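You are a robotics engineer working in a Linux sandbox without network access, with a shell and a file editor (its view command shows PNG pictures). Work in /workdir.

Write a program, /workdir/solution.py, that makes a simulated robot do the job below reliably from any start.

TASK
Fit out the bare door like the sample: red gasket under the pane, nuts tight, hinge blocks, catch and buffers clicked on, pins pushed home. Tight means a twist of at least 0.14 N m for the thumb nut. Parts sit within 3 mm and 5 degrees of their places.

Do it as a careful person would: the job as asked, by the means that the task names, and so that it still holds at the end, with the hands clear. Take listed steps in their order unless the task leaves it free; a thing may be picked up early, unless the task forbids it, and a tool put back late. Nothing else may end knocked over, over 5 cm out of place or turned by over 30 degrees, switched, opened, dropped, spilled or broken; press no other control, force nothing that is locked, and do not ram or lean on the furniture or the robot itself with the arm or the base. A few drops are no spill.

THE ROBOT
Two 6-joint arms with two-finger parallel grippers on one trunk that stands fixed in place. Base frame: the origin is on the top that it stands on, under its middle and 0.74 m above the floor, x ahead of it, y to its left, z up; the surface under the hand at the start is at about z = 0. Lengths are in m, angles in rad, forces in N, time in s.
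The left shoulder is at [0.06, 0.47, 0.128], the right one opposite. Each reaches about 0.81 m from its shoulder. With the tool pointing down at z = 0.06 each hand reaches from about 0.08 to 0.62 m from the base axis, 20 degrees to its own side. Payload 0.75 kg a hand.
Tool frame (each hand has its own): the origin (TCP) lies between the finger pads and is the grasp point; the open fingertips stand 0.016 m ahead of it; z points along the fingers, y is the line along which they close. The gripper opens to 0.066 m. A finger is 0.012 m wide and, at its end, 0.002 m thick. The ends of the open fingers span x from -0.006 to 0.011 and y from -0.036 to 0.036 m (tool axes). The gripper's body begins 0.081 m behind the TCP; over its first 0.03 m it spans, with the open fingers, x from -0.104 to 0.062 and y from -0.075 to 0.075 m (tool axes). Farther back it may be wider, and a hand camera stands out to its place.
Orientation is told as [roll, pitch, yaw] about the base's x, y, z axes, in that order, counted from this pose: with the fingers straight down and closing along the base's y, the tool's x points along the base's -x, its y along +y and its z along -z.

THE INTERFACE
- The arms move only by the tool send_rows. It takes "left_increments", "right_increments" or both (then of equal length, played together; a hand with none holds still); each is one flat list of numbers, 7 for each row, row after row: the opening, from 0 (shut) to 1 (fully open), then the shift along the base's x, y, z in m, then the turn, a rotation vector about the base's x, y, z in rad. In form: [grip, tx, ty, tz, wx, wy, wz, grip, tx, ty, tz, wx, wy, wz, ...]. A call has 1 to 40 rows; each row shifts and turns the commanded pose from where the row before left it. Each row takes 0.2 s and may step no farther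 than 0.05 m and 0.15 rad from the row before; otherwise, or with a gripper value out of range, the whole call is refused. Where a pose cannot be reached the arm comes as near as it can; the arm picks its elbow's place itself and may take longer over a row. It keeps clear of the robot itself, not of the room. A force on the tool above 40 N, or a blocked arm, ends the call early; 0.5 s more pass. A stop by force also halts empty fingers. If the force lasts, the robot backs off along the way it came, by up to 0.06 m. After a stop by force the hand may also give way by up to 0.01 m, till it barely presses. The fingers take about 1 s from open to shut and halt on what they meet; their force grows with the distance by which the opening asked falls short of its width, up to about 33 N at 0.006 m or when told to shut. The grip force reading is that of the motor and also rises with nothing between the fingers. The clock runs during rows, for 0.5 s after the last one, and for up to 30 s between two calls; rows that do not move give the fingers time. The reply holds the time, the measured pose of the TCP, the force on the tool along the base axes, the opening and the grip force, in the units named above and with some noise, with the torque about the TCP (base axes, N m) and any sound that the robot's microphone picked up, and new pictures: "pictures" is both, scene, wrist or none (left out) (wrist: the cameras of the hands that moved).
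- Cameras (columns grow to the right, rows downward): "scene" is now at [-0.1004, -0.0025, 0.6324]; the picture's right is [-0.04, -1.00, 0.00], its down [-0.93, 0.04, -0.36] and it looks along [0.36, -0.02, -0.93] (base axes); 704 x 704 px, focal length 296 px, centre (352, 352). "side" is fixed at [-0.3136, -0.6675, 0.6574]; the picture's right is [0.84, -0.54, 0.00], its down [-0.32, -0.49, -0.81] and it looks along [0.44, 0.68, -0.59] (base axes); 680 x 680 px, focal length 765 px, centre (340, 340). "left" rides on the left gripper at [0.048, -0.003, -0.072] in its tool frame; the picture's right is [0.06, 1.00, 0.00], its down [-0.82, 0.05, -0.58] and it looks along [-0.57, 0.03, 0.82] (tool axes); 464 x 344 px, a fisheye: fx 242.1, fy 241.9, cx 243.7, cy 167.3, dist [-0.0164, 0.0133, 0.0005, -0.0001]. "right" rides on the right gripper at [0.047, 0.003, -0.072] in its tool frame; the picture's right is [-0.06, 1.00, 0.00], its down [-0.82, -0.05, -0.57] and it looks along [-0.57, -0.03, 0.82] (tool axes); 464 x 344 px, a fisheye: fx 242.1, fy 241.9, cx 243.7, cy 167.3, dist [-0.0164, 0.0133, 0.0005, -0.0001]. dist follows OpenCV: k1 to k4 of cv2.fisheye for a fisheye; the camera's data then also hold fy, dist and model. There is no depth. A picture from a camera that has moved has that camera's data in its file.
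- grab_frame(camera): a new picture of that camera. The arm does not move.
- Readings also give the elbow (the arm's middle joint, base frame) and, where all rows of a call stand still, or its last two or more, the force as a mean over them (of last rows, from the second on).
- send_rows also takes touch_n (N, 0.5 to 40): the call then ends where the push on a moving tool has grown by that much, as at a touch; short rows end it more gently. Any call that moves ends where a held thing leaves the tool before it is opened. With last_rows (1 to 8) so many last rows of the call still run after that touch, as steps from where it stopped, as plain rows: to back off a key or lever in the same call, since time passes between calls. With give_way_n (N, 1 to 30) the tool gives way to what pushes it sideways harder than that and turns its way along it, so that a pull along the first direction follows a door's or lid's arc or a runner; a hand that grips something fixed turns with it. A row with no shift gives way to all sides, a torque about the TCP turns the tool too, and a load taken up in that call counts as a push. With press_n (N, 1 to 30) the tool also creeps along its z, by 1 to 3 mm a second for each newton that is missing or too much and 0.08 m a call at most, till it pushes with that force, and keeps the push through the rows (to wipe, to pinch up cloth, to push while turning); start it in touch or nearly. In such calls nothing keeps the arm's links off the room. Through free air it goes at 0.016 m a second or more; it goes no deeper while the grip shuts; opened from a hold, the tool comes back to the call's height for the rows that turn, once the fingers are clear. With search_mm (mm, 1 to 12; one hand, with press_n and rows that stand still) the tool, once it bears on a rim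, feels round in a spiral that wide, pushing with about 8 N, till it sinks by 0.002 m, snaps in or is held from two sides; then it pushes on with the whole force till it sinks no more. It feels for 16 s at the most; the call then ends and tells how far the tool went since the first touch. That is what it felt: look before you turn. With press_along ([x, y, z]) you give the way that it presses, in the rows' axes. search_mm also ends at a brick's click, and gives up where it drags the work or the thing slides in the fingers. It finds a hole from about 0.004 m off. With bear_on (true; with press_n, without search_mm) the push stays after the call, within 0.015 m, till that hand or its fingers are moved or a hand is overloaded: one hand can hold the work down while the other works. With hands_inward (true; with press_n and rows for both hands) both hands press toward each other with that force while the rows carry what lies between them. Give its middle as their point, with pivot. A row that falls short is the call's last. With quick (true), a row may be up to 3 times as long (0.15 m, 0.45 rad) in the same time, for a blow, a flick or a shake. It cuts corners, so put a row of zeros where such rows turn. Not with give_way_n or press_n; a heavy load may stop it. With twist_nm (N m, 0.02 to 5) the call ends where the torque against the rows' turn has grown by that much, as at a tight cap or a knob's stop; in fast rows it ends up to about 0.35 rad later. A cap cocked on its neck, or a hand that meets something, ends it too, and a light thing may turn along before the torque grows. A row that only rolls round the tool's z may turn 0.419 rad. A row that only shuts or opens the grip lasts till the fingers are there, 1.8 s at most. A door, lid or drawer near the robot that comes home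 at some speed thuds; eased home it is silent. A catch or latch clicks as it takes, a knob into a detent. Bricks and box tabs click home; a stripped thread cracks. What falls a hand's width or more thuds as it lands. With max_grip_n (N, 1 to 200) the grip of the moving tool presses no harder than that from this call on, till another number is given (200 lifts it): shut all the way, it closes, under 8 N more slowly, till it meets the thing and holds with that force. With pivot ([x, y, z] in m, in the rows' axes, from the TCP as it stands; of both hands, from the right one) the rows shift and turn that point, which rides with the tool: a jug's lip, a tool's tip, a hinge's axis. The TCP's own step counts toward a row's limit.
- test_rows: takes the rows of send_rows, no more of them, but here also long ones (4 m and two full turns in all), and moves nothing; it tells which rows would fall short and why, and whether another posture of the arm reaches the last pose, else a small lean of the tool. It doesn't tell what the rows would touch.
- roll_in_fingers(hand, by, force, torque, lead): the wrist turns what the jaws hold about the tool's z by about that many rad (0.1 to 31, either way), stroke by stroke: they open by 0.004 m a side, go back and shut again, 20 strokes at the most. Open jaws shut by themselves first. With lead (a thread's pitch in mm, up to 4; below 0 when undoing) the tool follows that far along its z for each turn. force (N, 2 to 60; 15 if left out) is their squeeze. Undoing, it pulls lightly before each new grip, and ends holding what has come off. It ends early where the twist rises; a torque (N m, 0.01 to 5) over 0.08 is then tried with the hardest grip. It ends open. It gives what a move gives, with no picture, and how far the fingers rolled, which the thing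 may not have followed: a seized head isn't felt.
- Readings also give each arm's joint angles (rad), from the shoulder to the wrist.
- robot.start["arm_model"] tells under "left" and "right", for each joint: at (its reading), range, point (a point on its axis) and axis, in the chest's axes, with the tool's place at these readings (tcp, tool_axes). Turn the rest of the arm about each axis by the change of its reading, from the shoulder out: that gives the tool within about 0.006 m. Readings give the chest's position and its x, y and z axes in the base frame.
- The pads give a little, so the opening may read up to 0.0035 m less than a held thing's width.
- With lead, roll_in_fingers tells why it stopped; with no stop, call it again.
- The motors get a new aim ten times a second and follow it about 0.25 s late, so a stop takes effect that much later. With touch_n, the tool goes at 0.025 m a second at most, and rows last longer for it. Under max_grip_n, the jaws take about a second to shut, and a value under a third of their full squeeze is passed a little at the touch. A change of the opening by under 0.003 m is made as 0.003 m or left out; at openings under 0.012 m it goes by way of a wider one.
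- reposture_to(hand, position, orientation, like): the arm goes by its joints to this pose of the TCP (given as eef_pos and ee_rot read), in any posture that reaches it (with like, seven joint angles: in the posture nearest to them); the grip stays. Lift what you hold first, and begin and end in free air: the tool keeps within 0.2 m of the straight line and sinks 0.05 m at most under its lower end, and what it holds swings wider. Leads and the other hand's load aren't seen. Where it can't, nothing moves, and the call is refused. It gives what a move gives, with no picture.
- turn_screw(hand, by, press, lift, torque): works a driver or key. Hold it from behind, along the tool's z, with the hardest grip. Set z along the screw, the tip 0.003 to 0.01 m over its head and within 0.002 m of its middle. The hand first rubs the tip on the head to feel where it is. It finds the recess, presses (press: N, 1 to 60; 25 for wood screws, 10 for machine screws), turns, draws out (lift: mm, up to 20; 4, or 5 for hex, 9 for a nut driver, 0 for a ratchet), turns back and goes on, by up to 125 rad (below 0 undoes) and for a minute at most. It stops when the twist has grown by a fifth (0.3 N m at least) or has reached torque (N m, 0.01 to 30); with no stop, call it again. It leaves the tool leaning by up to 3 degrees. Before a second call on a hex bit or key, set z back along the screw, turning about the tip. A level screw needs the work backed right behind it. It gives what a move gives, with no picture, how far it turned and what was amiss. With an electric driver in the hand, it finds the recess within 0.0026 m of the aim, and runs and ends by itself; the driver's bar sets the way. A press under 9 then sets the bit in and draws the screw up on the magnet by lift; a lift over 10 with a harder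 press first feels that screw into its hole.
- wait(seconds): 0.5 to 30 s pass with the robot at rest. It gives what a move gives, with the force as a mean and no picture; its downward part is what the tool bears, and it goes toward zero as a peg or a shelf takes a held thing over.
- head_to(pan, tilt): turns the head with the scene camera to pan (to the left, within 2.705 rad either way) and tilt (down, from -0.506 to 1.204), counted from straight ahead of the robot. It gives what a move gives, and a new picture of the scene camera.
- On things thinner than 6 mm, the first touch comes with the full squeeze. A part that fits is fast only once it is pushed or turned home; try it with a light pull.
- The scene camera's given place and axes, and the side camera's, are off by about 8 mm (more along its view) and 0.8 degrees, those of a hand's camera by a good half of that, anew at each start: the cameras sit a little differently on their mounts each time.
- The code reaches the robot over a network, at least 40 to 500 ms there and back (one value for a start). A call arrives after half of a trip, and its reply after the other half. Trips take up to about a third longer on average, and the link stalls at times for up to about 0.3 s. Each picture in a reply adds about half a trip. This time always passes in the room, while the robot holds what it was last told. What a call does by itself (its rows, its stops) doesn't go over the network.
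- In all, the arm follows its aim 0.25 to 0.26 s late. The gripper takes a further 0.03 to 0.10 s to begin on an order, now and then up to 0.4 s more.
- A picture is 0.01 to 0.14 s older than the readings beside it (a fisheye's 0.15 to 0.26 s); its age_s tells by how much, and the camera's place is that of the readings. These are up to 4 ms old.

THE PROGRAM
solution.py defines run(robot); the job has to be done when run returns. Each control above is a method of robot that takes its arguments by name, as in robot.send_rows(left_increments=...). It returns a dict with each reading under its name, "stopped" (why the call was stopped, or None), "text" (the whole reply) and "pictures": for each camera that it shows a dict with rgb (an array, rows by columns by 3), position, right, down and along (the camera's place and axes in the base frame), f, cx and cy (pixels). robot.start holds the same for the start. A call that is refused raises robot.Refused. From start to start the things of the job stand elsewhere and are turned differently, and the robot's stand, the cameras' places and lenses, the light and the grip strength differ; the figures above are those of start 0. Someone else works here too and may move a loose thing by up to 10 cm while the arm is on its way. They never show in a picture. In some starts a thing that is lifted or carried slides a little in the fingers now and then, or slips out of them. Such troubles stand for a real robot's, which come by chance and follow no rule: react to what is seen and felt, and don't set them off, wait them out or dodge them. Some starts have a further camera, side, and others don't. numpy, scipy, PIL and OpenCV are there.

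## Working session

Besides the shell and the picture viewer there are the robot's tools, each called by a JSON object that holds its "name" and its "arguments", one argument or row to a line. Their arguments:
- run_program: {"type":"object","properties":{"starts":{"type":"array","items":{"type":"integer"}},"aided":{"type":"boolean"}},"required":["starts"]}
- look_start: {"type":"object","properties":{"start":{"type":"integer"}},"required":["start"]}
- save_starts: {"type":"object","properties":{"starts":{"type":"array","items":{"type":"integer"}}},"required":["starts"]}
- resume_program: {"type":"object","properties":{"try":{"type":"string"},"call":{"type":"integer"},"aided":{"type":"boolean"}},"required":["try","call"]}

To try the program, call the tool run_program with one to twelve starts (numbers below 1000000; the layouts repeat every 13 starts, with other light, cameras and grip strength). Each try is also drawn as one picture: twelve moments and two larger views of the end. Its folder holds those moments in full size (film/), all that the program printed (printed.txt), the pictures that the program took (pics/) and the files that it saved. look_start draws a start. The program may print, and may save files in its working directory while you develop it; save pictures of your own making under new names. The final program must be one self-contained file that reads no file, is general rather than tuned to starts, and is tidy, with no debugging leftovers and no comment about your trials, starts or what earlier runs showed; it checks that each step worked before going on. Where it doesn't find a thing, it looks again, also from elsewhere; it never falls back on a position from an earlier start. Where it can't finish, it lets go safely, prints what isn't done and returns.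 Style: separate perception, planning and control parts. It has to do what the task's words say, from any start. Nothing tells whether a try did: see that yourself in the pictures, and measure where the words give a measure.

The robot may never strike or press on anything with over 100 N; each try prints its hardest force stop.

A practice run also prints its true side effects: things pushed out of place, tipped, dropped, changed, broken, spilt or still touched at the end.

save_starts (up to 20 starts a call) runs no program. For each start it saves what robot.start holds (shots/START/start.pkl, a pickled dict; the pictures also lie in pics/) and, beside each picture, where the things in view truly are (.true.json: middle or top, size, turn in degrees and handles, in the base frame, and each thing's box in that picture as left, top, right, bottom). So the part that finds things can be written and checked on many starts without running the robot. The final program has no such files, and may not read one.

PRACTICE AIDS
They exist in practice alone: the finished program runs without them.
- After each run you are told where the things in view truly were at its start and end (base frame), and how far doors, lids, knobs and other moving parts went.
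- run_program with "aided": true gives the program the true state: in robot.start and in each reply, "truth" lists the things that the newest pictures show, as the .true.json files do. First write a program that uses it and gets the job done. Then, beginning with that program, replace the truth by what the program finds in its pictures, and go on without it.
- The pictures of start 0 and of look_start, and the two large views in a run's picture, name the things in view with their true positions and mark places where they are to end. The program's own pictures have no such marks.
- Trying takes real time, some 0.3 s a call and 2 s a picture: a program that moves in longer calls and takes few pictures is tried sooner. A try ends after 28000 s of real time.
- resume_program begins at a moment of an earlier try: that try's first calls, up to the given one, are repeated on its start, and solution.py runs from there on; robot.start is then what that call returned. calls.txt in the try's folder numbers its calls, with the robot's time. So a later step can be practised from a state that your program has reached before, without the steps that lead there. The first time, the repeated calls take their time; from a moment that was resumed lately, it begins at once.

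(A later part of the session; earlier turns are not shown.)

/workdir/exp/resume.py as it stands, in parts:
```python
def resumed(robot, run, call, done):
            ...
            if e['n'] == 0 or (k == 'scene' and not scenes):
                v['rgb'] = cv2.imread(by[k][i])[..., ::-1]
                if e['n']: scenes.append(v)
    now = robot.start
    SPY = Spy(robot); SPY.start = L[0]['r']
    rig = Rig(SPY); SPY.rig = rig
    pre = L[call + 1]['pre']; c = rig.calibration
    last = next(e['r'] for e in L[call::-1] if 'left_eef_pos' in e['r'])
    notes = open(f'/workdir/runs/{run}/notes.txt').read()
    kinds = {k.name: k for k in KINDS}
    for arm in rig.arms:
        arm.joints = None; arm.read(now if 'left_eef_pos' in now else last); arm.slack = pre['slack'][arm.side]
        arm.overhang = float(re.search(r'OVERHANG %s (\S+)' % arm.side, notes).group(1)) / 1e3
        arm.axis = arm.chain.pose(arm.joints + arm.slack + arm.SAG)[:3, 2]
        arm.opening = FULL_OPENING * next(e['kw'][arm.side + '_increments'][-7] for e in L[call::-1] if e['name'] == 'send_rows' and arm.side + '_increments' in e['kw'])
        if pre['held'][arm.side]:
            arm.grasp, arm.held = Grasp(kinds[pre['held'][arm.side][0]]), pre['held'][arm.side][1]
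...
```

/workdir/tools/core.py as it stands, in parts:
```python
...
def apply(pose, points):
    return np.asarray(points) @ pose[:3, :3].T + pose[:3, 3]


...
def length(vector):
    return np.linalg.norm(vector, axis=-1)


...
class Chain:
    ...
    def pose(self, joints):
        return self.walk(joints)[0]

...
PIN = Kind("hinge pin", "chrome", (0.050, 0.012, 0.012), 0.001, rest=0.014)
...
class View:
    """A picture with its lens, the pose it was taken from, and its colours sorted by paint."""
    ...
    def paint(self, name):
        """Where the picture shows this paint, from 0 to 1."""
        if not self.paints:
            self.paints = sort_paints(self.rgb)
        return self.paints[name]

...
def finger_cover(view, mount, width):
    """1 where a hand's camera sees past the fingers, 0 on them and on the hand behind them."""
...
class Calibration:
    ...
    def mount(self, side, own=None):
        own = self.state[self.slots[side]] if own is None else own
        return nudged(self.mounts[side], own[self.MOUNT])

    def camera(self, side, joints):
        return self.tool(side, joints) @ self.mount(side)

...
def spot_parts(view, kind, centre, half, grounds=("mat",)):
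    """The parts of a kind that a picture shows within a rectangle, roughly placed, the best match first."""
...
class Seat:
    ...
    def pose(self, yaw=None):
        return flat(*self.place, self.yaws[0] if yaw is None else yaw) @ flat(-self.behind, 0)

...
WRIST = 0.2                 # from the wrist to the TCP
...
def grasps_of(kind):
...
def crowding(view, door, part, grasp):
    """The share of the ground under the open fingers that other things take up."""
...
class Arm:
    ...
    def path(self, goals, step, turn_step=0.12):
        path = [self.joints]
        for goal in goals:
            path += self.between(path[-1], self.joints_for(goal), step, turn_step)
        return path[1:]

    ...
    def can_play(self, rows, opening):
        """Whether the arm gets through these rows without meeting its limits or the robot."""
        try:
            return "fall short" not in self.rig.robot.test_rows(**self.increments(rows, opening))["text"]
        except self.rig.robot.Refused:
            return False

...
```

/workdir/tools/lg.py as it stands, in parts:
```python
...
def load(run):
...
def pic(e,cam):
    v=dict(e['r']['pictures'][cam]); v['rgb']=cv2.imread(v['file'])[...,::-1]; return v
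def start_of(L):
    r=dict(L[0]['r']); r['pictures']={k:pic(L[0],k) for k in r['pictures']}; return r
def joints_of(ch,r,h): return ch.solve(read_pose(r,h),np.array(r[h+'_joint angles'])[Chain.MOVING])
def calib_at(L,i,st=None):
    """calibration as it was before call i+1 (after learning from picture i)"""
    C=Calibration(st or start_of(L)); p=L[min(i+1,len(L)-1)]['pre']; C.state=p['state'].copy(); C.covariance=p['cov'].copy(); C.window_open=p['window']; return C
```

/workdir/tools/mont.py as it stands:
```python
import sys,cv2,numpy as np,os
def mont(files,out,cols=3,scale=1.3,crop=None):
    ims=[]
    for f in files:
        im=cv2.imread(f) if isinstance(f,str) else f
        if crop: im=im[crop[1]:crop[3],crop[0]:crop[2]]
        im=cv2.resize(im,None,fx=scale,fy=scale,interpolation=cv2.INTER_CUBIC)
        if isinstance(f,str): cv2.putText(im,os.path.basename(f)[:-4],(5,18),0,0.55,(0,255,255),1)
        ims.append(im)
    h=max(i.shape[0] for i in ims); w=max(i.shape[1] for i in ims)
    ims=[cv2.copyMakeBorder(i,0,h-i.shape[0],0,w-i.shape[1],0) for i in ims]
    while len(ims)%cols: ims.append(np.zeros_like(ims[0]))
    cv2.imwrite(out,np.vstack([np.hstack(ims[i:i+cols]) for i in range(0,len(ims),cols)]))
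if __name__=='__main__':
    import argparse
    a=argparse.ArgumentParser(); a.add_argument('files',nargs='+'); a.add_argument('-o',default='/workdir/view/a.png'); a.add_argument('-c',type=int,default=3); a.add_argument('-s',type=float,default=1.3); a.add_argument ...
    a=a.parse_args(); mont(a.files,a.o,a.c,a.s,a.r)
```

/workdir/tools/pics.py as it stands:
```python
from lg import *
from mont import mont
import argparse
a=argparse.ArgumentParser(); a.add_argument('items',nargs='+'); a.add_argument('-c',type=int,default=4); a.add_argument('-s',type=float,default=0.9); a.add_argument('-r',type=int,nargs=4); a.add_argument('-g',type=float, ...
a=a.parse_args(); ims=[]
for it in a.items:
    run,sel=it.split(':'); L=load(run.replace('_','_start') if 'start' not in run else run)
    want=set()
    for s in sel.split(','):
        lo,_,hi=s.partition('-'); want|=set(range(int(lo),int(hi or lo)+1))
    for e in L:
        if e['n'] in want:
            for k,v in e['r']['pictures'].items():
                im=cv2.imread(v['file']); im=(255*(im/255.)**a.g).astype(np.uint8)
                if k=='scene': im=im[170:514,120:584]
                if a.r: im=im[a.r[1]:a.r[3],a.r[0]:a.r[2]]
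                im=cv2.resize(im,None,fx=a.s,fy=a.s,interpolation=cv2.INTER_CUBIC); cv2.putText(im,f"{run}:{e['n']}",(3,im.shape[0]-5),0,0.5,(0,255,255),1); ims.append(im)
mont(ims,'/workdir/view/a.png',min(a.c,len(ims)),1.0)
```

View /workdir/view/a.png

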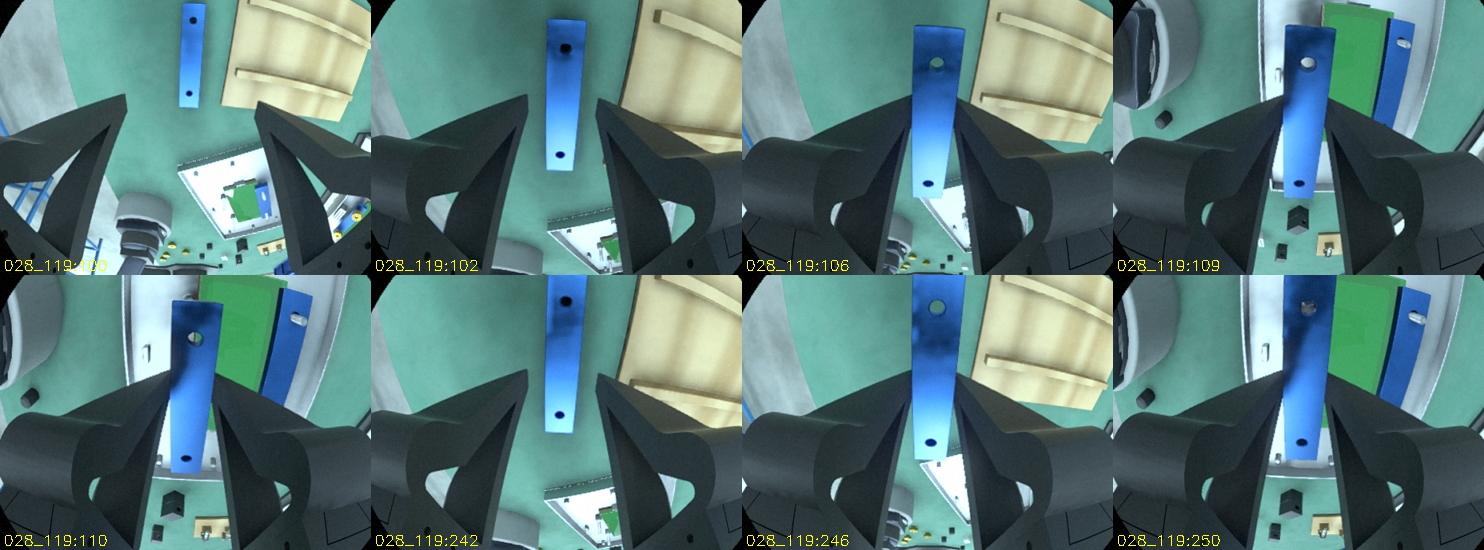

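```bash
cd /workdir; sed -n 1,135p src/20_view.py
```

```text
# ======================================================================================================
# Perception: pictures
# ======================================================================================================

class View:
    """A picture with its lens, the pose it was taken from, and its colours sorted by paint."""

    def __init__(self, picture):
        self.rgb = picture["rgb"].astype(np.float32)
        self.focal = np.array([picture["f"], picture.get("fy", picture["f"])])
        self.centre = np.array([picture["cx"], picture["cy"]])
        self.fisheye = np.array(picture["dist"]) if picture.get("model") == "fisheye" else None
        axes = np.array([picture["right"], picture["down"], picture["along"]]).T
        self.pose = frame(picture["position"], Rotation.from_matrix(axes).as_matrix())
        self.clear = np.ones(self.rgb.shape[:2], np.float32)    # 0 where the robot's own fingers are
        self.paints = {}

    def project(self, points, pose=None):
        pose = self.pose if pose is None else pose
        local = (np.asarray(points) - pose[:3, 3]) @ pose[:3, :3]
        if self.fisheye is None:
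            return local[..., :2] / np.maximum(local[..., 2:], 1e-3) * self.focal + self.centre
        radius = length(local[..., :2]) + 1e-12
        angle = np.arctan2(radius, local[..., 2])
        bent = angle * np.polyval(np.r_[self.fisheye[::-1], 1], np.minimum(angle, 1.5) ** 2)
        return local[..., :2] * (bent / radius)[..., None] * self.focal + self.centre

    def shows(self, pixels, margin=3):
        size = np.array(self.rgb.shape[1::-1])
        return np.all((pixels > margin) & (pixels < size - 1 - margin), axis=-1)

    @staticmethod
    def sample(image, pixels):
        grid = np.clip(pixels, -9, 9999).reshape(len(pixels), -1, 2).astype(np.float32)
        values = cv2.remap(image, grid[..., 0], grid[..., 1], cv2.INTER_LINEAR)
        return values.reshape(pixels.shape[:-1] + image.shape[2:])

    def paint(self, name):
        """Where the picture shows this paint, from 0 to 1."""
        if not self.paints:
            self.paints = sort_paints(self.rgb)
        return self.paints[name]

    def level(self, name):
        """An image that falls where one steps off a thing of this paint."""
        red, green, blue = np.moveaxis(self.rgb, -1, 0)
        if name == "chrome":
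            return self.rgb.min(-1) - self.rgb.max(-1)
        return {"steel": red, "white": red, "black": -green, "brass": red - blue, "blue": blue - green,
                "red": red - green, "green": green - np.maximum(red, blue)}[name]

    def trace(self, pixels, normals, reach, paint, beyond=None):
        """Follow each outward normal to where the paint ends. Gives these pixels and which were found."""
        steps = np.arange(-reach - 5, reach + 5.01, 0.5)
        across = normals[:, ::-1] * [1, -1]
        line = pixels[:, None] + steps[None, :, None] * normals[:, None]

        def profile(image):
            return sum(self.sample(image, line + k * across[:, None]) for k in (-1, 0, 1)) / 3

        def window(values, first, last):
            return np.mean([values[:, spots + k] for k in range(first, last + 1)], 0)

        spots = np.arange(10, len(steps) - 10)
        inner = profile(self.paint(paint))
        outer = profile(self.paint(beyond)) if beyond else 1 - inner
        level = profile(np.ascontiguousarray(self.level(paint)))
        fall = window(level, -2, -1) - window(level, 1, 2)
        fitting = np.minimum(1, 2.5 * window(inner, -6, -1)) * window(outer, 4, 8)
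        merit = np.where(fitting > 0.7, np.clip(fall, 0, None) ** 0.5, 0) / (1 + (steps[spots] / reach) ** 2)
        rows, best = np.arange(len(pixels)), merit.argmax(1)
        near = spots[best][:, None] + np.arange(-5, 5)
        drop = np.maximum(level[rows[:, None], near] - level[rows[:, None], near + 1], 0)
        drop = np.maximum(drop - 0.4 * drop.max(1, keepdims=True), 0) + 1e-9
        found = pixels + ((drop * (steps[near] + 0.25)).sum(1) / drop.sum(1))[:, None] * normals
        clear = np.minimum(self.sample(self.clear, found), self.sample(self.clear, found + 2 * normals)) > 0.99
        return found, (merit.max(1) > 0) & (fall[rows, best] > 8) & self.shows(found) & clear

    def outline(self, kind, pose):
        """The convex outline, in pixels, of a part at this pose."""
        return cv2.convexHull(self.project(apply(pose, np.vstack(kind.bodies))).astype(np.float32))[:, 0]

    def without(self, kind, pose):
        """This view with a part blanked out."""
        view = copy(self)
        cover = cv2.fillConvexPoly(np.zeros_like(self.clear), np.round(self.outline(kind, pose)).astype(np.int32), 1)
        view.clear = self.clear * (1 - cv2.dilate(cover, np.ones((7, 7), np.uint8)))
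        return view

    def normals(self, points, along, outward, pose=None):
        """Pixels of points on edges, and the edges' outward normals in the picture."""
        pixels = self.project(points, pose)
        normals = unit((self.project(points + 1e-4 * along, pose) - pixels)[:, ::-1] * [1, -1])
        side = np.sum(normals * (self.project(points + 1e-4 * outward, pose) - pixels), 1)
        return pixels, normals * np.where(side < 0, -1, 1)[:, None]


def hues(rgb):
    """How much greener than red, and how much bluer than green, each pixel is."""
    red, green, blue = np.moveaxis(rgb, -1, 0)
    return (green - red) / (green + red + 8), (blue - green) / (blue + green + 8)


def sort_paints(rgb):
    """Masks of the paints on the bench. Its green mat tells the picture's brightness and colour cast."""
    rgb = cv2.GaussianBlur(rgb, (0, 0), 0.7)
    greenness, blueness = hues(rgb)
    matlike = (greenness > 0.08) & (greenness < 0.42) & (blueness > -0.22) & (blueness < -0.01) & (rgb[..., 1] > 55)
    mat = np.median(rgb[matlike], 0) if matlike.sum() > 300 else 125 * MAT_COLOUR
    mat_green = mat[1]
    rgb = np.minimum(rgb * (MAT_COLOUR * mat_green / mat).astype(np.float32), 255)
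    (red, green, blue), (greenness, blueness) = np.moveaxis(rgb, -1, 0), hues(rgb)
    greenish = greenness > 0.111
    blue_paint = (blueness > 0.1) & (greenness > 0.1) & (blue > 0.45 * mat_green)
    green_paint = greenish & (blueness < -0.2) & (green > 0.4 * mat_green)
    black = (green < 0.42 * mat_green) | (~greenish & (green < 0.9 * mat_green))
    warm = (greenness < 0.08) & (red - blue > 0.16 * red + 8)
    red_paint = (greenness < -0.16) & (red - green > 1.2 * (green - blue) + 8)
    grey = ~greenish & ~warm & ~blue_paint
    masks = {"mat": greenish & ~blue_paint & ~green_paint & (green > 0.36 * mat_green),
             "steel": grey & (green > 0.55 * mat_green),
             "white": ~greenish & ~blue_paint & (green > 0.6 * mat_green) & (red - blue < 0.25 * red + 8),
             "black": black & ~warm & ~blue_paint & ~green_paint,
             "chrome": grey,
             "colour": ~grey,
             "wood": warm & ~red_paint,
             "brass": (warm & ~red_paint) | (grey & (green > 1.15 * mat_green)),
             "red": red_paint,
             "blue": blue_paint,
             "green": green_paint}
    return {name: mask.astype(np.float32) for name, mask in masks.items()}
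```

```bash
cd /workdir; sed -n 135,292p src/20_view.py
```

```text
def bench_grid(centre, half, cell):
    """Points of a level grid: rows run along x, columns along y."""
    x, y = (c + np.arange(-round(h / cell), round(h / cell) + 1) * cell for c, h in zip(centre, half))
    return np.stack(np.meshgrid(x, y, [0.0], indexing="ij"), -1)[:, :, 0]


def door_edges(window):
    """Points on the door's rim, and on its window: places, directions, outward normals, side numbers."""
    rows = []
    outlines = [(DOOR_HALF, RIM_Z, 1, 0.002)] + [(WINDOW_HALF, FLOOR_Z, -1, 0.005)] * window
    for half, height, facing, corner in outlines:
        for axis in (0, 1):
            for sign in (1, -1):
                along, outward = np.eye(3)[1 - axis], np.eye(3)[axis] * sign
                number = rows[-1][-1] + 1 if rows else 0
                for s in np.arange(corner - half[1 - axis], half[1 - axis] - corner + 1e-9, 0.002):
                    place = outward * half[axis] + along * s + UP * height
                    rows.append(np.r_[place, along, outward * facing, number])
    rows = np.array(rows)
    return rows[:, :3], rows[:, 3:6], rows[:, 6:9], rows[:, 9].astype(int)


def search_door(view, centre, reach, yaws):
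    """The door's likeliest pose within reach of centre, and how much of its rim was seen (0 to 1)."""
    cell = 0.002
    grid = bench_grid(centre, np.array(reach) + 0.16, cell)
    pixels = view.project(grid + UP * RIM_Z)
    steel, mat = (view.sample(view.paint(name), pixels) for name in ("steel", "mat"))
    points, _, outward, _ = door_edges(window=False)
    best = (-1.0, None)
    for yaw in yaws:
        score = -0.5
        for image, offset in ((steel - mat, -0.005), (mat - steel, 0.005)):
            template = np.zeros((161, 161), np.float32)
            cells = np.round(apply(flat(0, 0, 0, yaw), points + offset * outward) / cell).astype(int) + 80
            np.add.at(template, (cells[:, 0], cells[:, 1]), 0.5 / len(points))
            score = score + 0.25 + cv2.matchTemplate(image, template, cv2.TM_CCORR)
        row, column = np.unravel_index(score.argmax(), score.shape)
        if score.max() > best[0]:
            best = (score.max(), flat(*grid[row + 80, column + 80, :2], 0, yaw))
    return best[1], best[0]


def finger_edges(width):
    """Points on the outline of both fingers in the tool frame, as door_edges gives them."""
    rows = []
    for sign in (-1, 1):
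        for (a, b), count, outward in zip(FINGER_EDGES, (6, 24, 20), ((0, -1, 0), (0, -1, 0), (1, 0, 0))):
            mirror, number = np.array([1, sign, 1]), rows[-1][-1] + 1 if rows else 0
            for s in np.linspace(0, 1, count):
                place = (a + s * (b - a) + [0, width / 2, 0]) * mirror
                rows.append(np.r_[place, unit(b - a) * mirror, outward * mirror, number])
    rows = np.array(rows)
    return rows[:, :3], rows[:, 3:6], rows[:, 6:9], rows[:, 9].astype(int)


def finger_cover(view, mount, width):
    """1 where a hand's camera sees past the fingers, 0 on them and on the hand behind them."""
    clear = cv2.circle(np.zeros(view.rgb.shape[:2], np.uint8), view.centre.astype(int).tolist(), 245, 1, -1)
    _, back, ridge = FINGER_EDGES
    knuckle = 1e-3 * np.array([[18, 25, -31], [23, 28, -37], [23, 200, -38], [-20, 200, -80]])
    corners = np.vstack([back[::-1], [[-0.0013, 0, TIP], [0.0082, 0, TIP]], ridge, knuckle,
                         [[-0.04, 0, -0.08], [-0.04, -width / 2, -0.062], [-0.025, 0.006, -0.048]]])
    outline = np.vstack([np.linspace(a, b, 8) for a, b in zip(corners, np.roll(corners, -1, 0))])
    for sign in (-1, 1):
        pixels = view.project((outline + [0, width / 2, 0]) * [1, sign, 1], mount)
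        cv2.fillPoly(clear, [np.round(pixels).astype(np.int32)], 0)
    return cv2.erode(clear, np.ones((3, 3), np.uint8)).astype(np.float32)


def robust_fit(misfit, groups, mean, covariance, start, blur):
    """Most likely values for edge misfits (pixels) and a Gaussian prior; also their covariance.

    All points share an unknown bias, and each group another one; points far off count for little."""
    count, biases = len(mean), groups.max() + 2
    member = np.c_[np.eye(biases - 1)[groups], np.ones(len(groups))]
    prior = np.diag(np.r_[np.zeros(count), np.full(biases - 1, 0.3 ** -2), 0.6 ** -2])
    prior[:count, :count] = np.linalg.inv(covariance)
    values, centre = np.r_[start, np.zeros(biases)], np.r_[mean, np.zeros(biases)]
    for scale in (2 * blur, blur, blur):
        errors, jacobian = misfit(values[:count])
        errors, jacobian = errors + member @ values[count:], np.hstack([jacobian, member])
        weights = 1 / (scale ** 2 + errors ** 2)
        information = jacobian.T @ (jacobian * weights[:, None]) + prior
        values = values - np.linalg.solve(information, jacobian.T @ (weights * errors) + prior @ (values - centre))
    return values[:count], np.linalg.inv(information)[:count, :count], misfit(values[:count])[0] + values[-1]


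def part_edges(kind, eye):
    """Points on a part's outline as seen from a place in its own frame, as door_edges gives them."""
    bodies = kind.bodies
    ahead = unit(np.vstack(bodies).mean(0) - eye)
    across = np.linalg.svd(ahead[None])[2][1:]

    def flatten(points):
        return (1e3 * ((points - eye) @ across.T) / ((points - eye) @ ahead)[..., None]).astype(np.float32)

    hulls = [body[cv2.convexHull(flatten(body), returnPoints=False)[:, 0]] for body in bodies]
    rows, spacing = [], max(0.0007, kind.size[1] / 30)
    for number, hull in enumerate(hulls):
        others = [flatten(other) for other in hulls if other is not hull]
        for a, b in zip(hull, np.roll(hull, -1, 0)):
            count = max(1, int(length(b - a) / spacing))
            shares = (np.arange(count) + 0.5) / count
            direction = flatten(b) - flatten(a)
            group = 8 * number + int(np.round(np.arctan2(*direction) / (np.pi / 4))) % 8
            for point in a + shares[:, None] * (b - a):
                if all(cv2.pointPolygonTest(other, flatten(point).tolist(), True) < -8 for other in others):
                    rows.append(np.r_[point, unit(b - a), point - bodies[number].mean(0), group])
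    rows = np.array(rows)
    if kind is NUT:     # its knurled side mirrors what is round it, so the top's near edge is not sure to show
        rows = rows[np.sum(unit(rows[:, 6:8]) * unit(eye - rows[:, :3])[:, :2], 1) < 0.12]
    return rows[:, :3], rows[:, 3:6], rows[:, 6:9], rows[:, 9].astype(int)


@dataclass
class Fit:
    """Values at which a model's edges fall where a picture shows them."""
    values: np.ndarray
    covariance: np.ndarray
    surprise: float         # their squared distance from the prior, in its own spreads
    shown: np.ndarray       # how many points of each side are in clear view
    support: np.ndarray     # how many of them agree

    @property
    def share(self):
        return self.support.sum() / max(self.shown.sum(), 1)

    @property
    def gaps(self):
        """How many sides are in clear view and yet hardly agree."""
        return np.sum((self.shown >= 10) & (self.support < 0.25 * self.shown))


def fit_edges(view, edges, camera_of, mean, covariance, paint, beyond, reaches, least):
    """Fit values, for which camera_of gives the camera's pose in the model's frame. None if it is not seen."""
    points, along, outward, groups = edges
    values = mean
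    for reach in reaches:
        pixels, normals = view.normals(points, along, outward, camera_of(values))
        found, seen = view.trace(pixels, normals, reach, paint, beyond)
        if seen.sum() < least:
            return None

        def misfit(at):
            camera = camera_of(at)
            errors, by_twist = slopes(lambda twist: np.sum(
                (view.project(points[seen], nudged(camera, twist)) - found[seen]) * normals[seen], 1), np.zeros(6))
            return errors, by_twist @ slopes(lambda x: gap(camera, camera_of(x)), at)[1]

        values, narrowed, errors = robust_fit(misfit, groups[seen], mean, covariance, values, max(0.5, reach / 6))
    close = np.abs(errors) < 1.4
    if close.sum() < max(least, 0.6 * len(close)):
        return None
    in_view = view.shows(pixels) & (view.sample(view.clear, pixels + 2 * normals) > 0.99)
    return Fit(values, narrowed, (values - mean) @ np.linalg.solve(covariance, values - mean),
               *(np.bincount(some, minlength=groups.max() + 1) for some in (groups[in_view], groups[seen][close])))
```

```bash
cd /workdir; ./py - <<'EOF'
import sys; sys.path.insert(0,'/workdir/tools')
from lg import *
L=load('028_start119')
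out=[]
for k in (102,106,110):
    v=View(pic(L[k],'left'))
    m=v.paint('blue'); mm=v.paint('mat')
    im=v.rgb.astype(np.uint8).copy()
    out.append(np.hstack([im,np.dstack([v.paint('steel')*255,mm*160,m*255]).astype(np.uint8)]))
    x=243 if k==102 else 240
    print(k,[(y,tuple(int(c) for c in v.rgb[y,x])) for y in range(30,260,14)], v.rgb[150:170,330:350].mean((0,1)), v.rgb[50:70,100:120].mean((0,1)))
cv2.imwrite('view/a.png',np.vstack(out)[...,::-1])
EOF
```

```text
102 [(30, (30, 84, 174)), (44, (20, 60, 125)), (58, (2, 2, 2)), (72, (9, 42, 91)), (86, (25, 74, 160)), (100, (32, 87, 177)), (114, (41, 108, 213)), (128, (47, 128, 248)), (142, (70, 160, 255)), (156, (88, 182, 253)), (170, (117, 212, 255)), (184, (130, 225, 255)), (198, (144, 237, 255)), (212, (141, 225, 248)), (226, (62, 119, 113)), (240, (73, 132, 124)), (254, (74, 136, 125))] [ 41.2  47.1  42.1] [  63.8  123.5  112.3]
106 [(30, (49, 94, 90)), (44, (18, 57, 126)), (58, (15, 49, 105)), (72, (22, 59, 84)), (86, (9, 41, 64)), (100, (21, 58, 121)), (114, (28, 74, 153)), (128, (33, 90, 183)), (142, (44, 110, 219)), (156, (49, 128, 249)), (170, (76, 166, 255)), (184, (102, 195, 255)), (198, (126, 219, 253)), (212, (143, 234, 255)), (226, (159, 244, 255)), (240, (154, 242, 255)), (254, (229, 255, 255))] [  91.9  100.0   84.0] [  79.1  147.9  135.7]
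110 [(30, (82, 102, 117)), (44, (7, 29, 63)), (58, (8, 32, 68)), (72, (100, 120, 139)), (86, (15, 23, 44)), (100, (25, 68, 145)), (114, (30, 80, 169)), (128, (41, 109, 218)), (142, (52, 130, 253)), (156, (53, 135, 254)), (170, (52, 135, 255)), (184, (57, 136, 255)), (198, (54, 133, 253)), (212, (51, 123, 239)), (226, (55, 118, 223)), (240, (52, 115, 220)), (254, (86, 111, 123))] [ 27.5  49.4  77.4] [  67.6  129.5  117.4]
```

View /workdir/view/a.png

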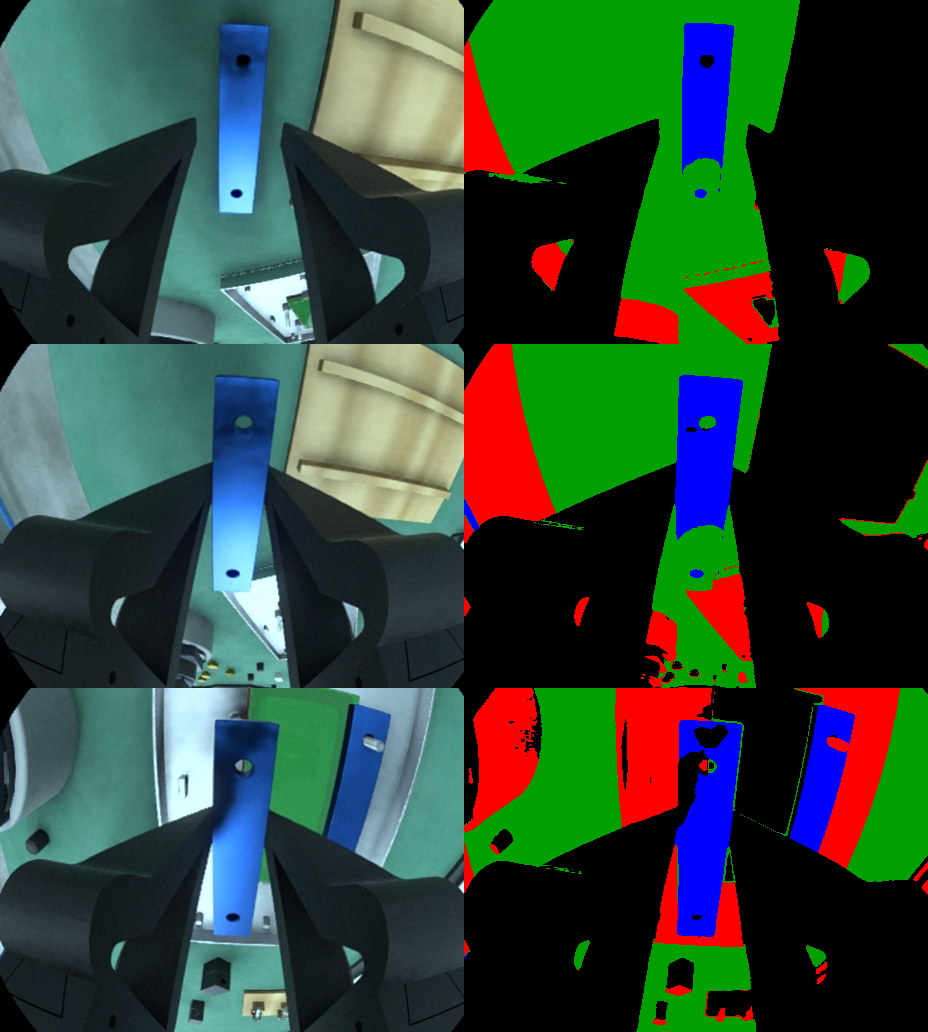

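```bash
cd /workdir; grep -H "locate" runs/026_start*/notes.txt runs/028_start*/notes.txt | sed 's/runs\///; s/\/notes.txt//; s/_start/_/' | awk '{for(i=1;i<=NF;i++) if($i=="share"){ if($(i+1)<0.75) print}}' | grep -v "028_120.*hinge pin green\|026_109" | cut -c1-170; echo; grep -H "locate.*NONE" runs/026_start*/notes.txt runs/028_start*/notes.txt | sed 's/runs\///; s/\/notes.txt//; s/_start/_/' | cut -c1-80
```

```text
026_102:[629 1193s]   locate catch green sur 4 share 0.66 48/51 37/45 4/51 19/25 18/20 [-0.3 -0.3  0.0  0.0  0.0 -1.0]
026_102:[631 1195s]   locate catch green sur 0 share 0.54 51/51 20/20 7/25 0/51 6/25 20/20 [ 0.7  0.5  0.0  0.0  0.0  5.8]
026_104:[601 1075s]   locate catch green sur 0 share 0.60 2/51 30/45 51/51 19/20 13/25 [ 0.2  0.6 -0.0  0.0  0.0 -3.2]
026_104:[603 1076s]   locate catch green sur 0 share 0.56 0/51 12/25 20/20 51/51 20/20 5/25 [ 1.0 -0.6  0.0  0.0  0.0  5.2]
026_110:[880 1324s]   locate hinge block mat sur 1 share 0.68 50/81 13/25 56/81 25/25 [-0.1 -0.5  0.0  0.0  0.0 14.6]
028_112:[703 1120s]   locate hinge block mat sur 0 share 0.65 59/81 15/25 44/81 19/25 [ 0.1 -0.4  0.0  0.0  0.0 -6.8]
028_115:[657 1176s]   locate catch green sur 5 share 0.68 49/51 41/45 0/51 22/25 18/20 [-0.8 -1.0  0.0  0.0  0.0  9.9]
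028_115:[659 1178s]   locate catch green sur 0 share 0.52 51/51 19/20 5/25 0/51 5/25 20/20 [ 1.0  1.2 -0.0  0.0  0.0 -5.3]
028_116:[856 1508s]   locate catch green sur 3 share 0.69 50/51 37/45 2/51 24/25 19/20 [-0.4  0.1  0.0  0.0  0.0 10.5]
028_116:[858 1510s]   locate catch green sur 1 share 0.66 51/51 39/45 1/51 15/25 20/20 [-1.1 -0.2  0.0  0.0  0.0  0.1]
028_118:[824 1294s]   locate catch green sur 0 share 0.71 13/51 10/25 20/20 51/51 19/20 23/25 [-0.3  0.6  0.0  0.0  0.0 -2.0]
028_119:[102 174s]   locate glazing bar mat sur 3 share 0.72 108/144 110/145 9/28 [-0.6 -0.6  0.0  0.0  0.0  1.0]
028_119:[242 337s]   locate glazing bar mat sur 1 share 0.69 107/143 112/145 0/28 [-0.5  0.0  0.0  0.0  0.0  0.8]
028_120:[675 1374s]   locate catch green sur 1 share 0.73 7/51 20/25 20/20 51/51 20/20 23/25 [-0.9  0.7  0.0  0.0  0.0  2.7]
028_122:[733 1180s]   locate hinge block mat sur 2 share 0.63 80/81 19/25 30/47 2/34 2/25 [  -0.7   -0.2    0.0    0.0    0.0 -150.0]
028_122:[789 1240s]   locate catch green sur 0 share 0.68 51/51 20/20 15/25 4/51 20/25 20/20 [ 0.1 -0.3  0.0  0.0  0.0  1.2]
028_123:[846 1400s]   locate catch green sur 0 share 0.74 9/51 24/25 19/20 51/51 20/20 20/25 [-0.3  0.3  0.0  0.0  0.0 -9.3]

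026_100:[112 248s]   locate glazing bar mat NONE [ 0.0  0.0  0.0  0.0  0.0  0.0]
026_101:[317 653s]   locate thumb nut steel NONE [ 0.0  0.0  0.0  0.0  0.0  0.0]
026_101:[399 803s]   locate thumb nut steel NONE [ 0.0  0.0  0.0  0.0  0.0  0.0]
026_101:[513 999s]   locate thumb nut steel NONE [ 0.0  0.0  0.0  0.0  0.0  0.0]
026_107:[94 203s]   locate glazing bar mat NONE [ 0.0  0.0  0.0  0.0  0.0  0.0]
026_109:[206 407s]   locate thumb nut mat NONE [ 0.0  0.0  0.0  0.0  0.0  0.0]
026_110:[81 156s]   locate glazing bar mat NONE [ 0.0  0.0  0.0  0.0  0.0  0.0]
026_110:[1200 1810s]   locate hinge pin wood NONE [ 0.0  0.0  0.0  0.0  0.0  0.0
026_111:[468 932s]   locate thumb nut mat NONE [ 0.0  0.0  0.0  0.0  0.0  0.0]
028_112:[277 458s]   locate thumb nut mat NONE [ 0.0  0.0  0.0  0.0  0.0  0.0]
028_114:[162 270s]   locate thumb nut steel NONE [ 0.0  0.0  0.0  0.0  0.0  0.0]
028_120:[718 1452s]   locate buffer mat NONE [ 0.0  0.0  0.0  0.0  0.0  0.0]
028_120:[960 1858s]   locate hinge pin wood NONE [ 0.0  0.0  0.0  0.0  0.0  0.0]
028_121:[758 1330s]   locate buffer mat NONE [ 0.0  0.0  0.0  0.0  0.0  0.0]
028_122:[88 163s]   locate glazing bar mat NONE [ 0.0  0.0  0.0  0.0  0.0  0.0]
028_123:[1137 1807s]   locate hinge pin wood NONE [ 0.0  0.0  0.0  0.0  0.0  0.0
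```

```bash
cd /workdir; grep -B12 -A22 "TROUBLE" runs/028_start122/notes.txt | grep -v "door ok" | cut -c1-190 | head -50; echo; sed -n 266,272p runs/028_start118/notes.txt | cut -c1-200;  sed -n 322,362p runs/028_start118/notes.txt | grep -v "door ok"| cut -c1-200
```

```text
[223 418s]   SEATED turns 6.26 twists [ 206.7]
[223 418s] TAKE right thumb nut [  26.5 -113.0    0.0]
[225 424s]   locate thumb nut mat sur 0 share 1.00 7/7 9/9 8/8 8/8 8/8 8/8 [-0.3  0.2  0.0  0.0  0.0 -0.0]
[226 424s]   grasp turn 330 lean 0.0 at 0 0 crowd 0.01 1
[227 426s]   locate thumb nut mat sur 0 share 1.00 6/6 8/8 8/8 8/8 8/8 8/8 [ 0.3 -0.1  0.0  0.0  0.0  0.0]
[229 429s]     descend -1.9 F [-0.3 -0.2  1.8]
[230 430s]     descend 1.8 F [-0.4  5.3 -1.4]
[231 431s]     descend -1.7 F [-0.1 -0.4  2.0]
[232 432s]     descend -0.8 F [ 0.5  2.0 -1.8]
[233 433s]   pinch w 18.6
[233 433s]   gripped w 18.6 miss [  0.8  -0.1   0.4 -16.3  12.8  -1.2] F [ 0.5  3.8  0.6]
[234 435s]   > send_rows STOP:stopped in row 5 (right hand): the held thing left the tool; the commanded pose is now the measured one stopped in row 5 (right hand): the held thing left the t
[234 435s] TROUBLE the right hand was stopped: stopped in row 5 (right hand): the held thing left the tool; the commanded pose is now the measured one
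[235 436s]   held | NONE  | NONE  w 0.0
[235 436s] TROUBLE the thumb nut has left the hand
[235 436s] TAKE right thumb nut [  29.4 -117.1    0.0]
[237 438s]   locate thumb nut mat sur 0 share 1.00 9/9 5/5 9/9 8/8 8/8 8/8 [-0.4  0.5  0.0  0.0  0.0  0.0]
[243 438s]   grasp turn 330 lean 0.0 at 0 0 crowd 0.00 5
[244 444s]   locate thumb nut mat sur 0 share 1.00 4/4 6/6 8/8 10/10 8/8 8/8 [ 0.3 -0.1  0.0  0.0  0.0  0.0]
[246 447s]     descend -0.8 F [ 0.0 -1.0  1.5]
[247 448s]   pinch w 18.7
[247 448s]   gripped w 18.7 miss [ -0.7  -0.8   0.9 -11.7  -2.8   1.2] F [ 0.6  1.2  4.7]
[248 450s]   held | sur 0 share 0.73 [ 0.4 -0.1 -0.1  0.2 -0.1 -0.0] | sur 0 share 0.73 [ 1.6 -0.2 -1.7  0.2 -0.1 -0.0] w 18.7
[249 450s] PLACE right thumb nut at (36, -31) mm on the door
[251 453s]   held | sur 0 share 0.95 [ 0.1  0.0  0.1 -0.2  0.3  0.0] | sur 0 share 0.95 [-0.1  0.0  0.4 -0.2  0.1 -0.0] w 18.7
[252 455s]   held | sur 0 share 1.00 [ 0.1 -0.1  0.0  0.3  0.1  0.0] | sur 0 share 1.05 [-0.0 -0.1  0.3  0.2 -0.1  0.0] w 18.7
[254 455s]   stroke -2.85 2.85
[256 459s]   axis error [ 3.0 -4.0 -0.1] sway [   -2.6    -1.1    14.0     5.2   -11.2 -2628.0]
[257 460s]   held | NONE  | NONE  w 18.7
[260 464s]     dip 5.0: 0.70 [ 0.4  1.6  4.0] F [-0.7 -3.3 -0.3]
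[261 465s]     dip 5.0: 0.88 [ 0.1 -0.5 -0.4] F [ 0.2 -4.6  0.1]
[261 465s]   enter [ 0.0  0.0] at [ 0.4  0.3  8.1] tilt [10.6 -5.2 -1.9] F [ 0.2 -4.6  0.1]
[263 467s]    rests [ 1.2  0.0  7.4] lean [ -8.4 -26.2] roll -2.86 F [ 0.6 -8.0  3.5] Tz 0.090 w 18.6
[264 475s]    turned [ 0.6  0.2  6.2] lean [-11.8 -32.3] roll 2.84 F [ 0.5 -2.6  2.9] Tz 0.030 w 18.6

[373 628s] TAKE left thumb nut [ 188.8   54.1   12.0]
[375 634s]   locate thumb nut green sur 0 share 0.94 8/8 7/9 2/3 3/3 9/9 8/8 8/8 [-0.4 -0.0  0.0  0.0  0.0 -0.0]
[376 634s]   grasp turn 30 lean 0.0 at 0 0 crowd 0.07 1
[377 638s]   locate thumb nut green sur 0 share 1.00 8/8 6/6 7/7 8/8 8/8 8/8 [ 0.8 -0.3  0.0  0.0  0.0 -0.0]
[379 640s]     descend 4.9 F [-1.0  2.6 12.5]
[379 640s] TROUBLE the fingers do not get round the thumb nut
[380 642s] TAKE left thumb nut [ 189.2   53.8   12.0]
[440 751s]     centre [ -0.8   0.8   2.0 -25.7   2.2   1.8]
[441 752s]     centre [  0.3  -0.0   2.1 -30.3  -2.6  -3.1]
[442 753s]    regripped [-0.9 -0.7  3.9] lean [-5.2 34.0] roll -2.85 F [-1.9  4.7  1.3] Tz -0.010 w 18.8
[443 764s]    turned [-1.0 -1.4  3.5] lean [-8.9 39.3] roll 2.84 F [ 0.8  0.7  1.5] Tz 0.080 w 18.6
[450 774s]     centre [  0.6  -0.7 -14.6  14.7   4.8  -1.9]
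[451 776s]     centre [ 0.4 -1.0  0.0 -3.8 -2.1 -0.4]
[452 777s]     centre [-0.7  0.5  1.6  2.9  0.9 -0.8]
[453 778s]    regripped [ 0.2  0.1  4.6] lean [ 1.6 -0.8] roll -2.83 F [-0.7 -2.8  1.0] Tz 0.090 w 18.8
[454 786s]   > send_rows STOP:stopped in row 26 (left hand): the torque grew by the amount asked; the commanded pose is now the measured one stopped in row 26 (left hand): the torque grew by the amoun
[454 786s]    stopped [-4.0  6.3  4.0] lean [11.6 -3.9] roll 2.00 F [ 0.2  2.0  0.0] Tz -0.270 w 14.8
[461 793s]    felt [ 1  1 -3  2  2 15 -8] twist 0.063 drag 0.080 w 11.6
[463 795s]   > send_rows STOP:stopped in row 3 (left hand): the held thing left the tool; the commanded pose is now the measured one stopped in row 3 (left hand): the held thing left the tool; the com
[463 795s] TROUBLE the left hand was stopped: stopped in row 3 (left hand): the held thing left the tool; the commanded pose is now the measured one
[464 796s]    rests [-5.7  6.9 62.3] lean [ 1.5  4.1] roll 2.27 F [ 0.7  0.4 -3.1] Tz -0.030 w 0.0
[465 798s]   nut height sur 1 share 1.00 5/5 8/8 8/8 8/8 8/8 7/7 [-0.1  0.1 -2.0 -0.4 -0.6  0.0]
[469 806s]     centre [  1.9  -1.5 -15.9  20.0   7.9   1.9]
[470 808s]     centre [ 1.4 -0.1  1.3  2.3  6.9  2.1]
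[471 809s]     centre [ 1.3  0.1  1.4  2.3  6.9  2.1]
[472 810s]     centre [-1.7  0.6  1.7  5.3 19.6 -0.1]
[474 812s]    regripped [-3.8 -2.0  3.2] lean [ 9.2  3.1] roll -2.87 F [ 0.9  1.1  0.6] Tz 0.040 w 19.1
[491 829s]    felt [13 15 12 12 -1  8 11  7 11 20 15 17 12 17 12 14 10] twist 0.173 drag 0.080 w 19.1
[495 834s]     centre [-0.8 -0.7 -8.1  7.9 16.2 -0.1]
[496 835s]     centre [-0.7  1.2  0.0  6.4 11.3  0.4]
[497 836s]     centre [ 0.2 -1.2  0.9 -3.0  6.1  0.6]
[498 838s]     centre [ 1.1 -0.4  1.7 -1.4  1.3  1.6]
[500 840s]    regripped [-2.1 -0.4  2.1] lean [10.7 -1.1] roll -2.85 F [ 0.8  1.4  2.5] Tz 0.000 w 18.8
[517 857s]    felt [ 15  12  13   9  10   5   0   8   7  14  11  16  17   8  15  16   6] twist 0.147 drag 0.080 w 19.1
[521 862s]     centre [-0.4  0.1 -8.7 12.4 17.8 -0.1]
[522 864s]     centre [-0.3  0.1  1.1  0.9 11.7 -0.4]
[523 865s]    regripped [-3.7 -1.3  2.5] lean [ 8.0  4.7] roll -2.84 F [-0.9  4.2  0.8] Tz 0.070 w 18.8
[540 882s]    felt [ 15  16  12   7   2   4   1   7   6  11  15  13  21  17  17  12  12] twist 0.183 drag 0.080 w 19.1
[544 887s]   nut height sur 1 share 0.46 0/6 2/6 8/8 7/8 1/10 3/8 [ 0.0  0.0 -0.8 -0.1  0.0 -0.0]
[545 888s]   nut height sur 1 share 0.34 0/9 1/2 7/7 6/8 0/10 1/8 [ 0.0 -0.0 -1.0  0.1  0.1 -0.0]
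[545 888s]   SEATED turns 6.57 twists [ 173.3  146.7  183.3]
```

```bash
cd /workdir; for r in runs/026_start* runs/028_start* runs/016_start*; do awk '/PLACE.*thumb nut at \(-?36/{n=1; s=""} /PLACE/ && !/thumb nut at \(-?36/{n=0} n&&/dip /{gsub(/[\[\]]/," "); sh=$5} n&&/enter /{gsub(/[\[\]]/," "); s=s sprintf(" (z%s lat%.1f sh%s F%s)", $9, sqrt($7*$7+$8*$8), sh, $NF)} n&&/ rests /{gsub(/[\[\]]/," "); print substr(FILENAME,6,12), s, "rest", $6; n=0}' $r/notes.txt; done > /tmp/nutenter.txt; wc -l /tmp/nutenter.txt; awk 'NF>7 || ($4+0<0.5 && 1)' /tmp/nutenter.txt | awk '{sh=$(NF-3); sub("sh","",sh); if (NF>7 || sh+0<0.5) print}' | head -50;  ./py tools/pics.py 028_115:657,659 026_102:631 026_104:603 -s 0.8 -c 4
```

```text
142 /tmp/nutenter.txt
026_start101  (z8.6 lat0.4 sh0.26 F7.9) (z8.0 lat0.6 sh0.10 F9.6) rest 10.0
026_start101  (z7.1 lat1.0 sh0.23 F11.4) rest 10.5
026_start101  (z12.4 lat0.8 sh0.02 F14.0) (z8.2 lat2.6 sh0.97 F3.8) rest 14.3
026_start102  (z5.8 lat0.5 sh0.47 F5.8) rest 9.0
026_start103  (z5.9 lat0.6 sh0.44 F5.7) rest 8.7
026_start108  (z6.6 lat0.6 sh0.44 F6.2) rest 10.6
028_start112  (z10.3 lat2.2 sh0.15 F4.1) (z3.1 lat0.3 sh0.93 F6.3) rest 7.6
028_start113  (z10.8 lat1.2 sh0.03 F6.3) (z4.6 lat0.3 sh0.93 F8.3) rest 7.6
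028_start114  (z9.6 lat2.3 sh0.03 F5.8) (z7.6 lat1.2 sh0.20 F8.4) rest 10.7
028_start119  (z10.5 lat1.9 sh0.27 F5.6) (z6.9 lat1.0 sh1.19 F0.7) rest 6.2
028_start119  (z11.0 lat1.8 sh0.00 F4.9) (z3.7 lat0.4 sh0.87 F6.7) rest 6.3
016_start43/  (z6.7 lat1.4 sh0.46 F3.1) rest 9.4
016_start43/  (z6.5 lat1.6 sh0.30 F10.4) rest 9.8
016_start48/  (z6.9 lat0.8 sh0.41 F6.1) rest 14.6
016_start49/  (z8.1 lat0.6 sh0.32 F9.4) rest 10.7
016_start49/  (z9.6 lat1.5 sh0.06 F8.2) (z5.0 lat1.5 sh1.27 F1.5) rest 7.3
```

View /workdir/view/a.png

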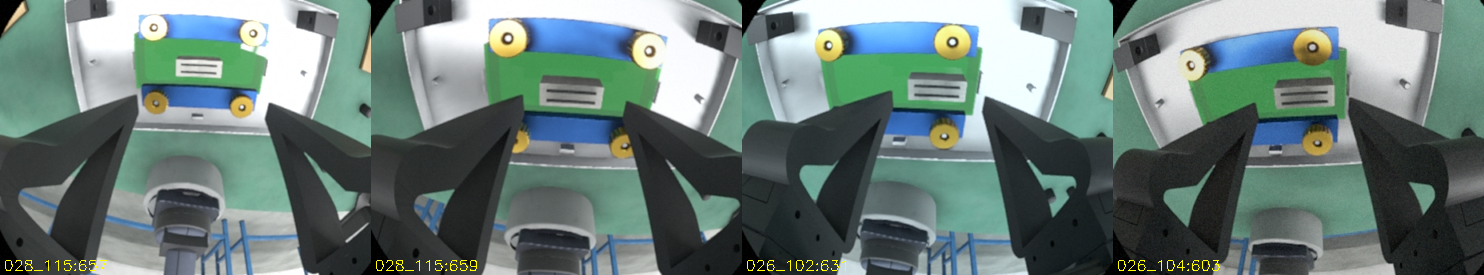

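```bash
cd /workdir; ./py - <<'EOF'
import sys; sys.path.insert(0,'/workdir/tools')
from lg import *
L=load('028_start120')
for k in list(range(1173,1181))+list(range(1326,1333))+list(range(1009,1016))+list(range(996,1002)):
    print(k,L[k]['name'],len(L[k]['kw'].get('right_increments',[]))//7,L[k]['r']['text'][:200].replace('\n',' ') if L[k]['name']=='test_rows' else '')
EOF
```

```text
1173 send_rows 6 
1174 test_rows 1 every row is in reach
1175 test_rows 2 every row is in reach
1176 test_rows 8 every row is in reach
1177 send_rows 4 
1178 test_rows 1 every row is in reach
1179 test_rows 7 every row is in reach
1180 send_rows 4 
1326 send_rows 6 
1327 test_rows 1 every row is in reach
1328 test_rows 2 every row is in reach
1329 test_rows 8 every row is in reach
1330 send_rows 4 
1331 test_rows 1 every row is in reach
1332 test_rows 8 every row is in reach
1009 send_rows 6 
1010 test_rows 1 every row is in reach
1011 test_rows 2 every row is in reach
1012 test_rows 8 every row is in reach
1013 send_rows 4 
1014 test_rows 1 every row is in reach
1015 test_rows 7 every row is in reach
996 send_rows 6 
997 test_rows 1 every row is in reach
998 test_rows 2 every row is in reach
999 test_rows 8 every row is in reach
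1000 send_rows 5 
1001 send_rows 5 
```

```bash
cd /workdir; awk '/TAKE right hinge pin/{c++} c>=1' runs/028_start120/notes.txt | grep  "TAKE\|grasp\|TROUBLE\|descend" | cut -c1-130 | sed -n 30,62p; cat > /tmp/c1.py <<'EOF'
import sys; sys.path.insert(0,'/workdir/tools')
from lg import *
L=load('028_start120'); st=start_of(L)
for k,yaw0 in ((1177,None),(1013,None)):
    C=calib_at(L,k,st); r=L[k]['r']; j=joints_of(C.chains['right'],r,'right')
    v=View(pic(L[k],'right')); v.pose=C.camera('right',j); v.clear=finger_cover(v,C.mount('right'),r['right_grip_width'])
    p=spot_parts(v,PIN,(0.174,0.06),(0.12,0.12),('green',))
    print(len(p))
    if p:
        part=p[0]
        for g in grasps_of(PIN):
            print(g.turn,g.lean,'%.2f'%crowding(v,C.door,part,g), length(apply(part.pose@g.tool,(0,0,-WRIST))[:2]-C.chains['right'].shoulder[:2]))
EOF
./py /tmp/c1.py; ./py tools/pics.py 028_120:1145,1177,1330 -s 0.95 -c 3
```

```text
[1049 1977s]     descend 2.2 F [-0.6 -2.9  8.7]
[1050 1978s]     descend 2.2 F [-2.1 -2.6  9.9]
[1051 1980s]     descend 2.3 F [-2.5 -1.5 10.3]
[1067 2000s] TROUBLE no hand can bring it there
[1069 2002s] TAKE right hinge pin [ 174.9   59.6   12.0]
[1074 2005s]   grasp turn 180 lean -0.3 at 0 0 crowd 0.34 1
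[1077 2010s]     descend 1.9 F [-0.2  1.5  4.3]
[1078 2012s]     descend 1.8 F [ 0.5  2.0  7.4]
[1079 2013s]     descend 1.8 F [-0.7 -4.3  5.5]
[1080 2014s]     descend 1.7 F [-1.3  0.5  8.5]
[1081 2015s]     descend 1.7 F [-1.1 -1.3  7.8]
[1082 2017s]     descend 1.6 F [-2.1 -1.8  8.0]
[1099 2040s] TAKE right hinge pin [ 174.6   61.4   12.0]
[1105 2043s]   grasp turn 180 lean -0.3 at 0 0 crowd 0.50 1
[1110 2052s]     descend 6.0 F [ 2.8 -0.7  8.5]
[1111 2053s]     descend 5.3 F [  3.3   1.5  12.5]
[1111 2053s] TROUBLE the fingers do not get round the hinge pin
[1113 2055s] TAKE right hinge pin [ 165.8   57.6   12.0]
[1119 2064s]   grasp turn 0 lean 0.6 at 0 0 crowd 0.43 1
[1123 2072s]     descend 3.4 F [ -3.2 -16.0   7.7]
[1124 2073s]     descend 3.2 F [ -2.5 -17.9  10.9]
[1125 2074s]     descend 3.1 F [ -2.3 -16.4  11.8]
[1126 2075s]     descend 3.2 F [ -2.5 -14.0  13.5]
[1141 2097s] TAKE right hinge pin [ 172.2   61.9   12.0]
[1147 2100s]   grasp turn 0 lean 0.3 at 0 0 crowd 0.43 1
[1150 2108s]     descend 2.1 F [-0.6 -3.9  2.9]
[1151 2109s]     descend 1.9 F [-2.1 -4.0  4.3]
[1152 2110s]     descend 1.4 F [-1.7 -6.4  4.8]
[1153 2112s]     descend 1.4 F [-1.6 -4.1  7.0]
[1154 2113s]     descend 1.2 F [-2.9 -5.8  7.4]
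[1155 2114s]     descend 1.2 F [-2.7 -4.5 10.7]
[1156 2115s]     descend 1.2 F [-4.2 -6.0 11.0]
[1173 2138s] TAKE right hinge pin [ 173.8   60.3   12.0]
0
0
```

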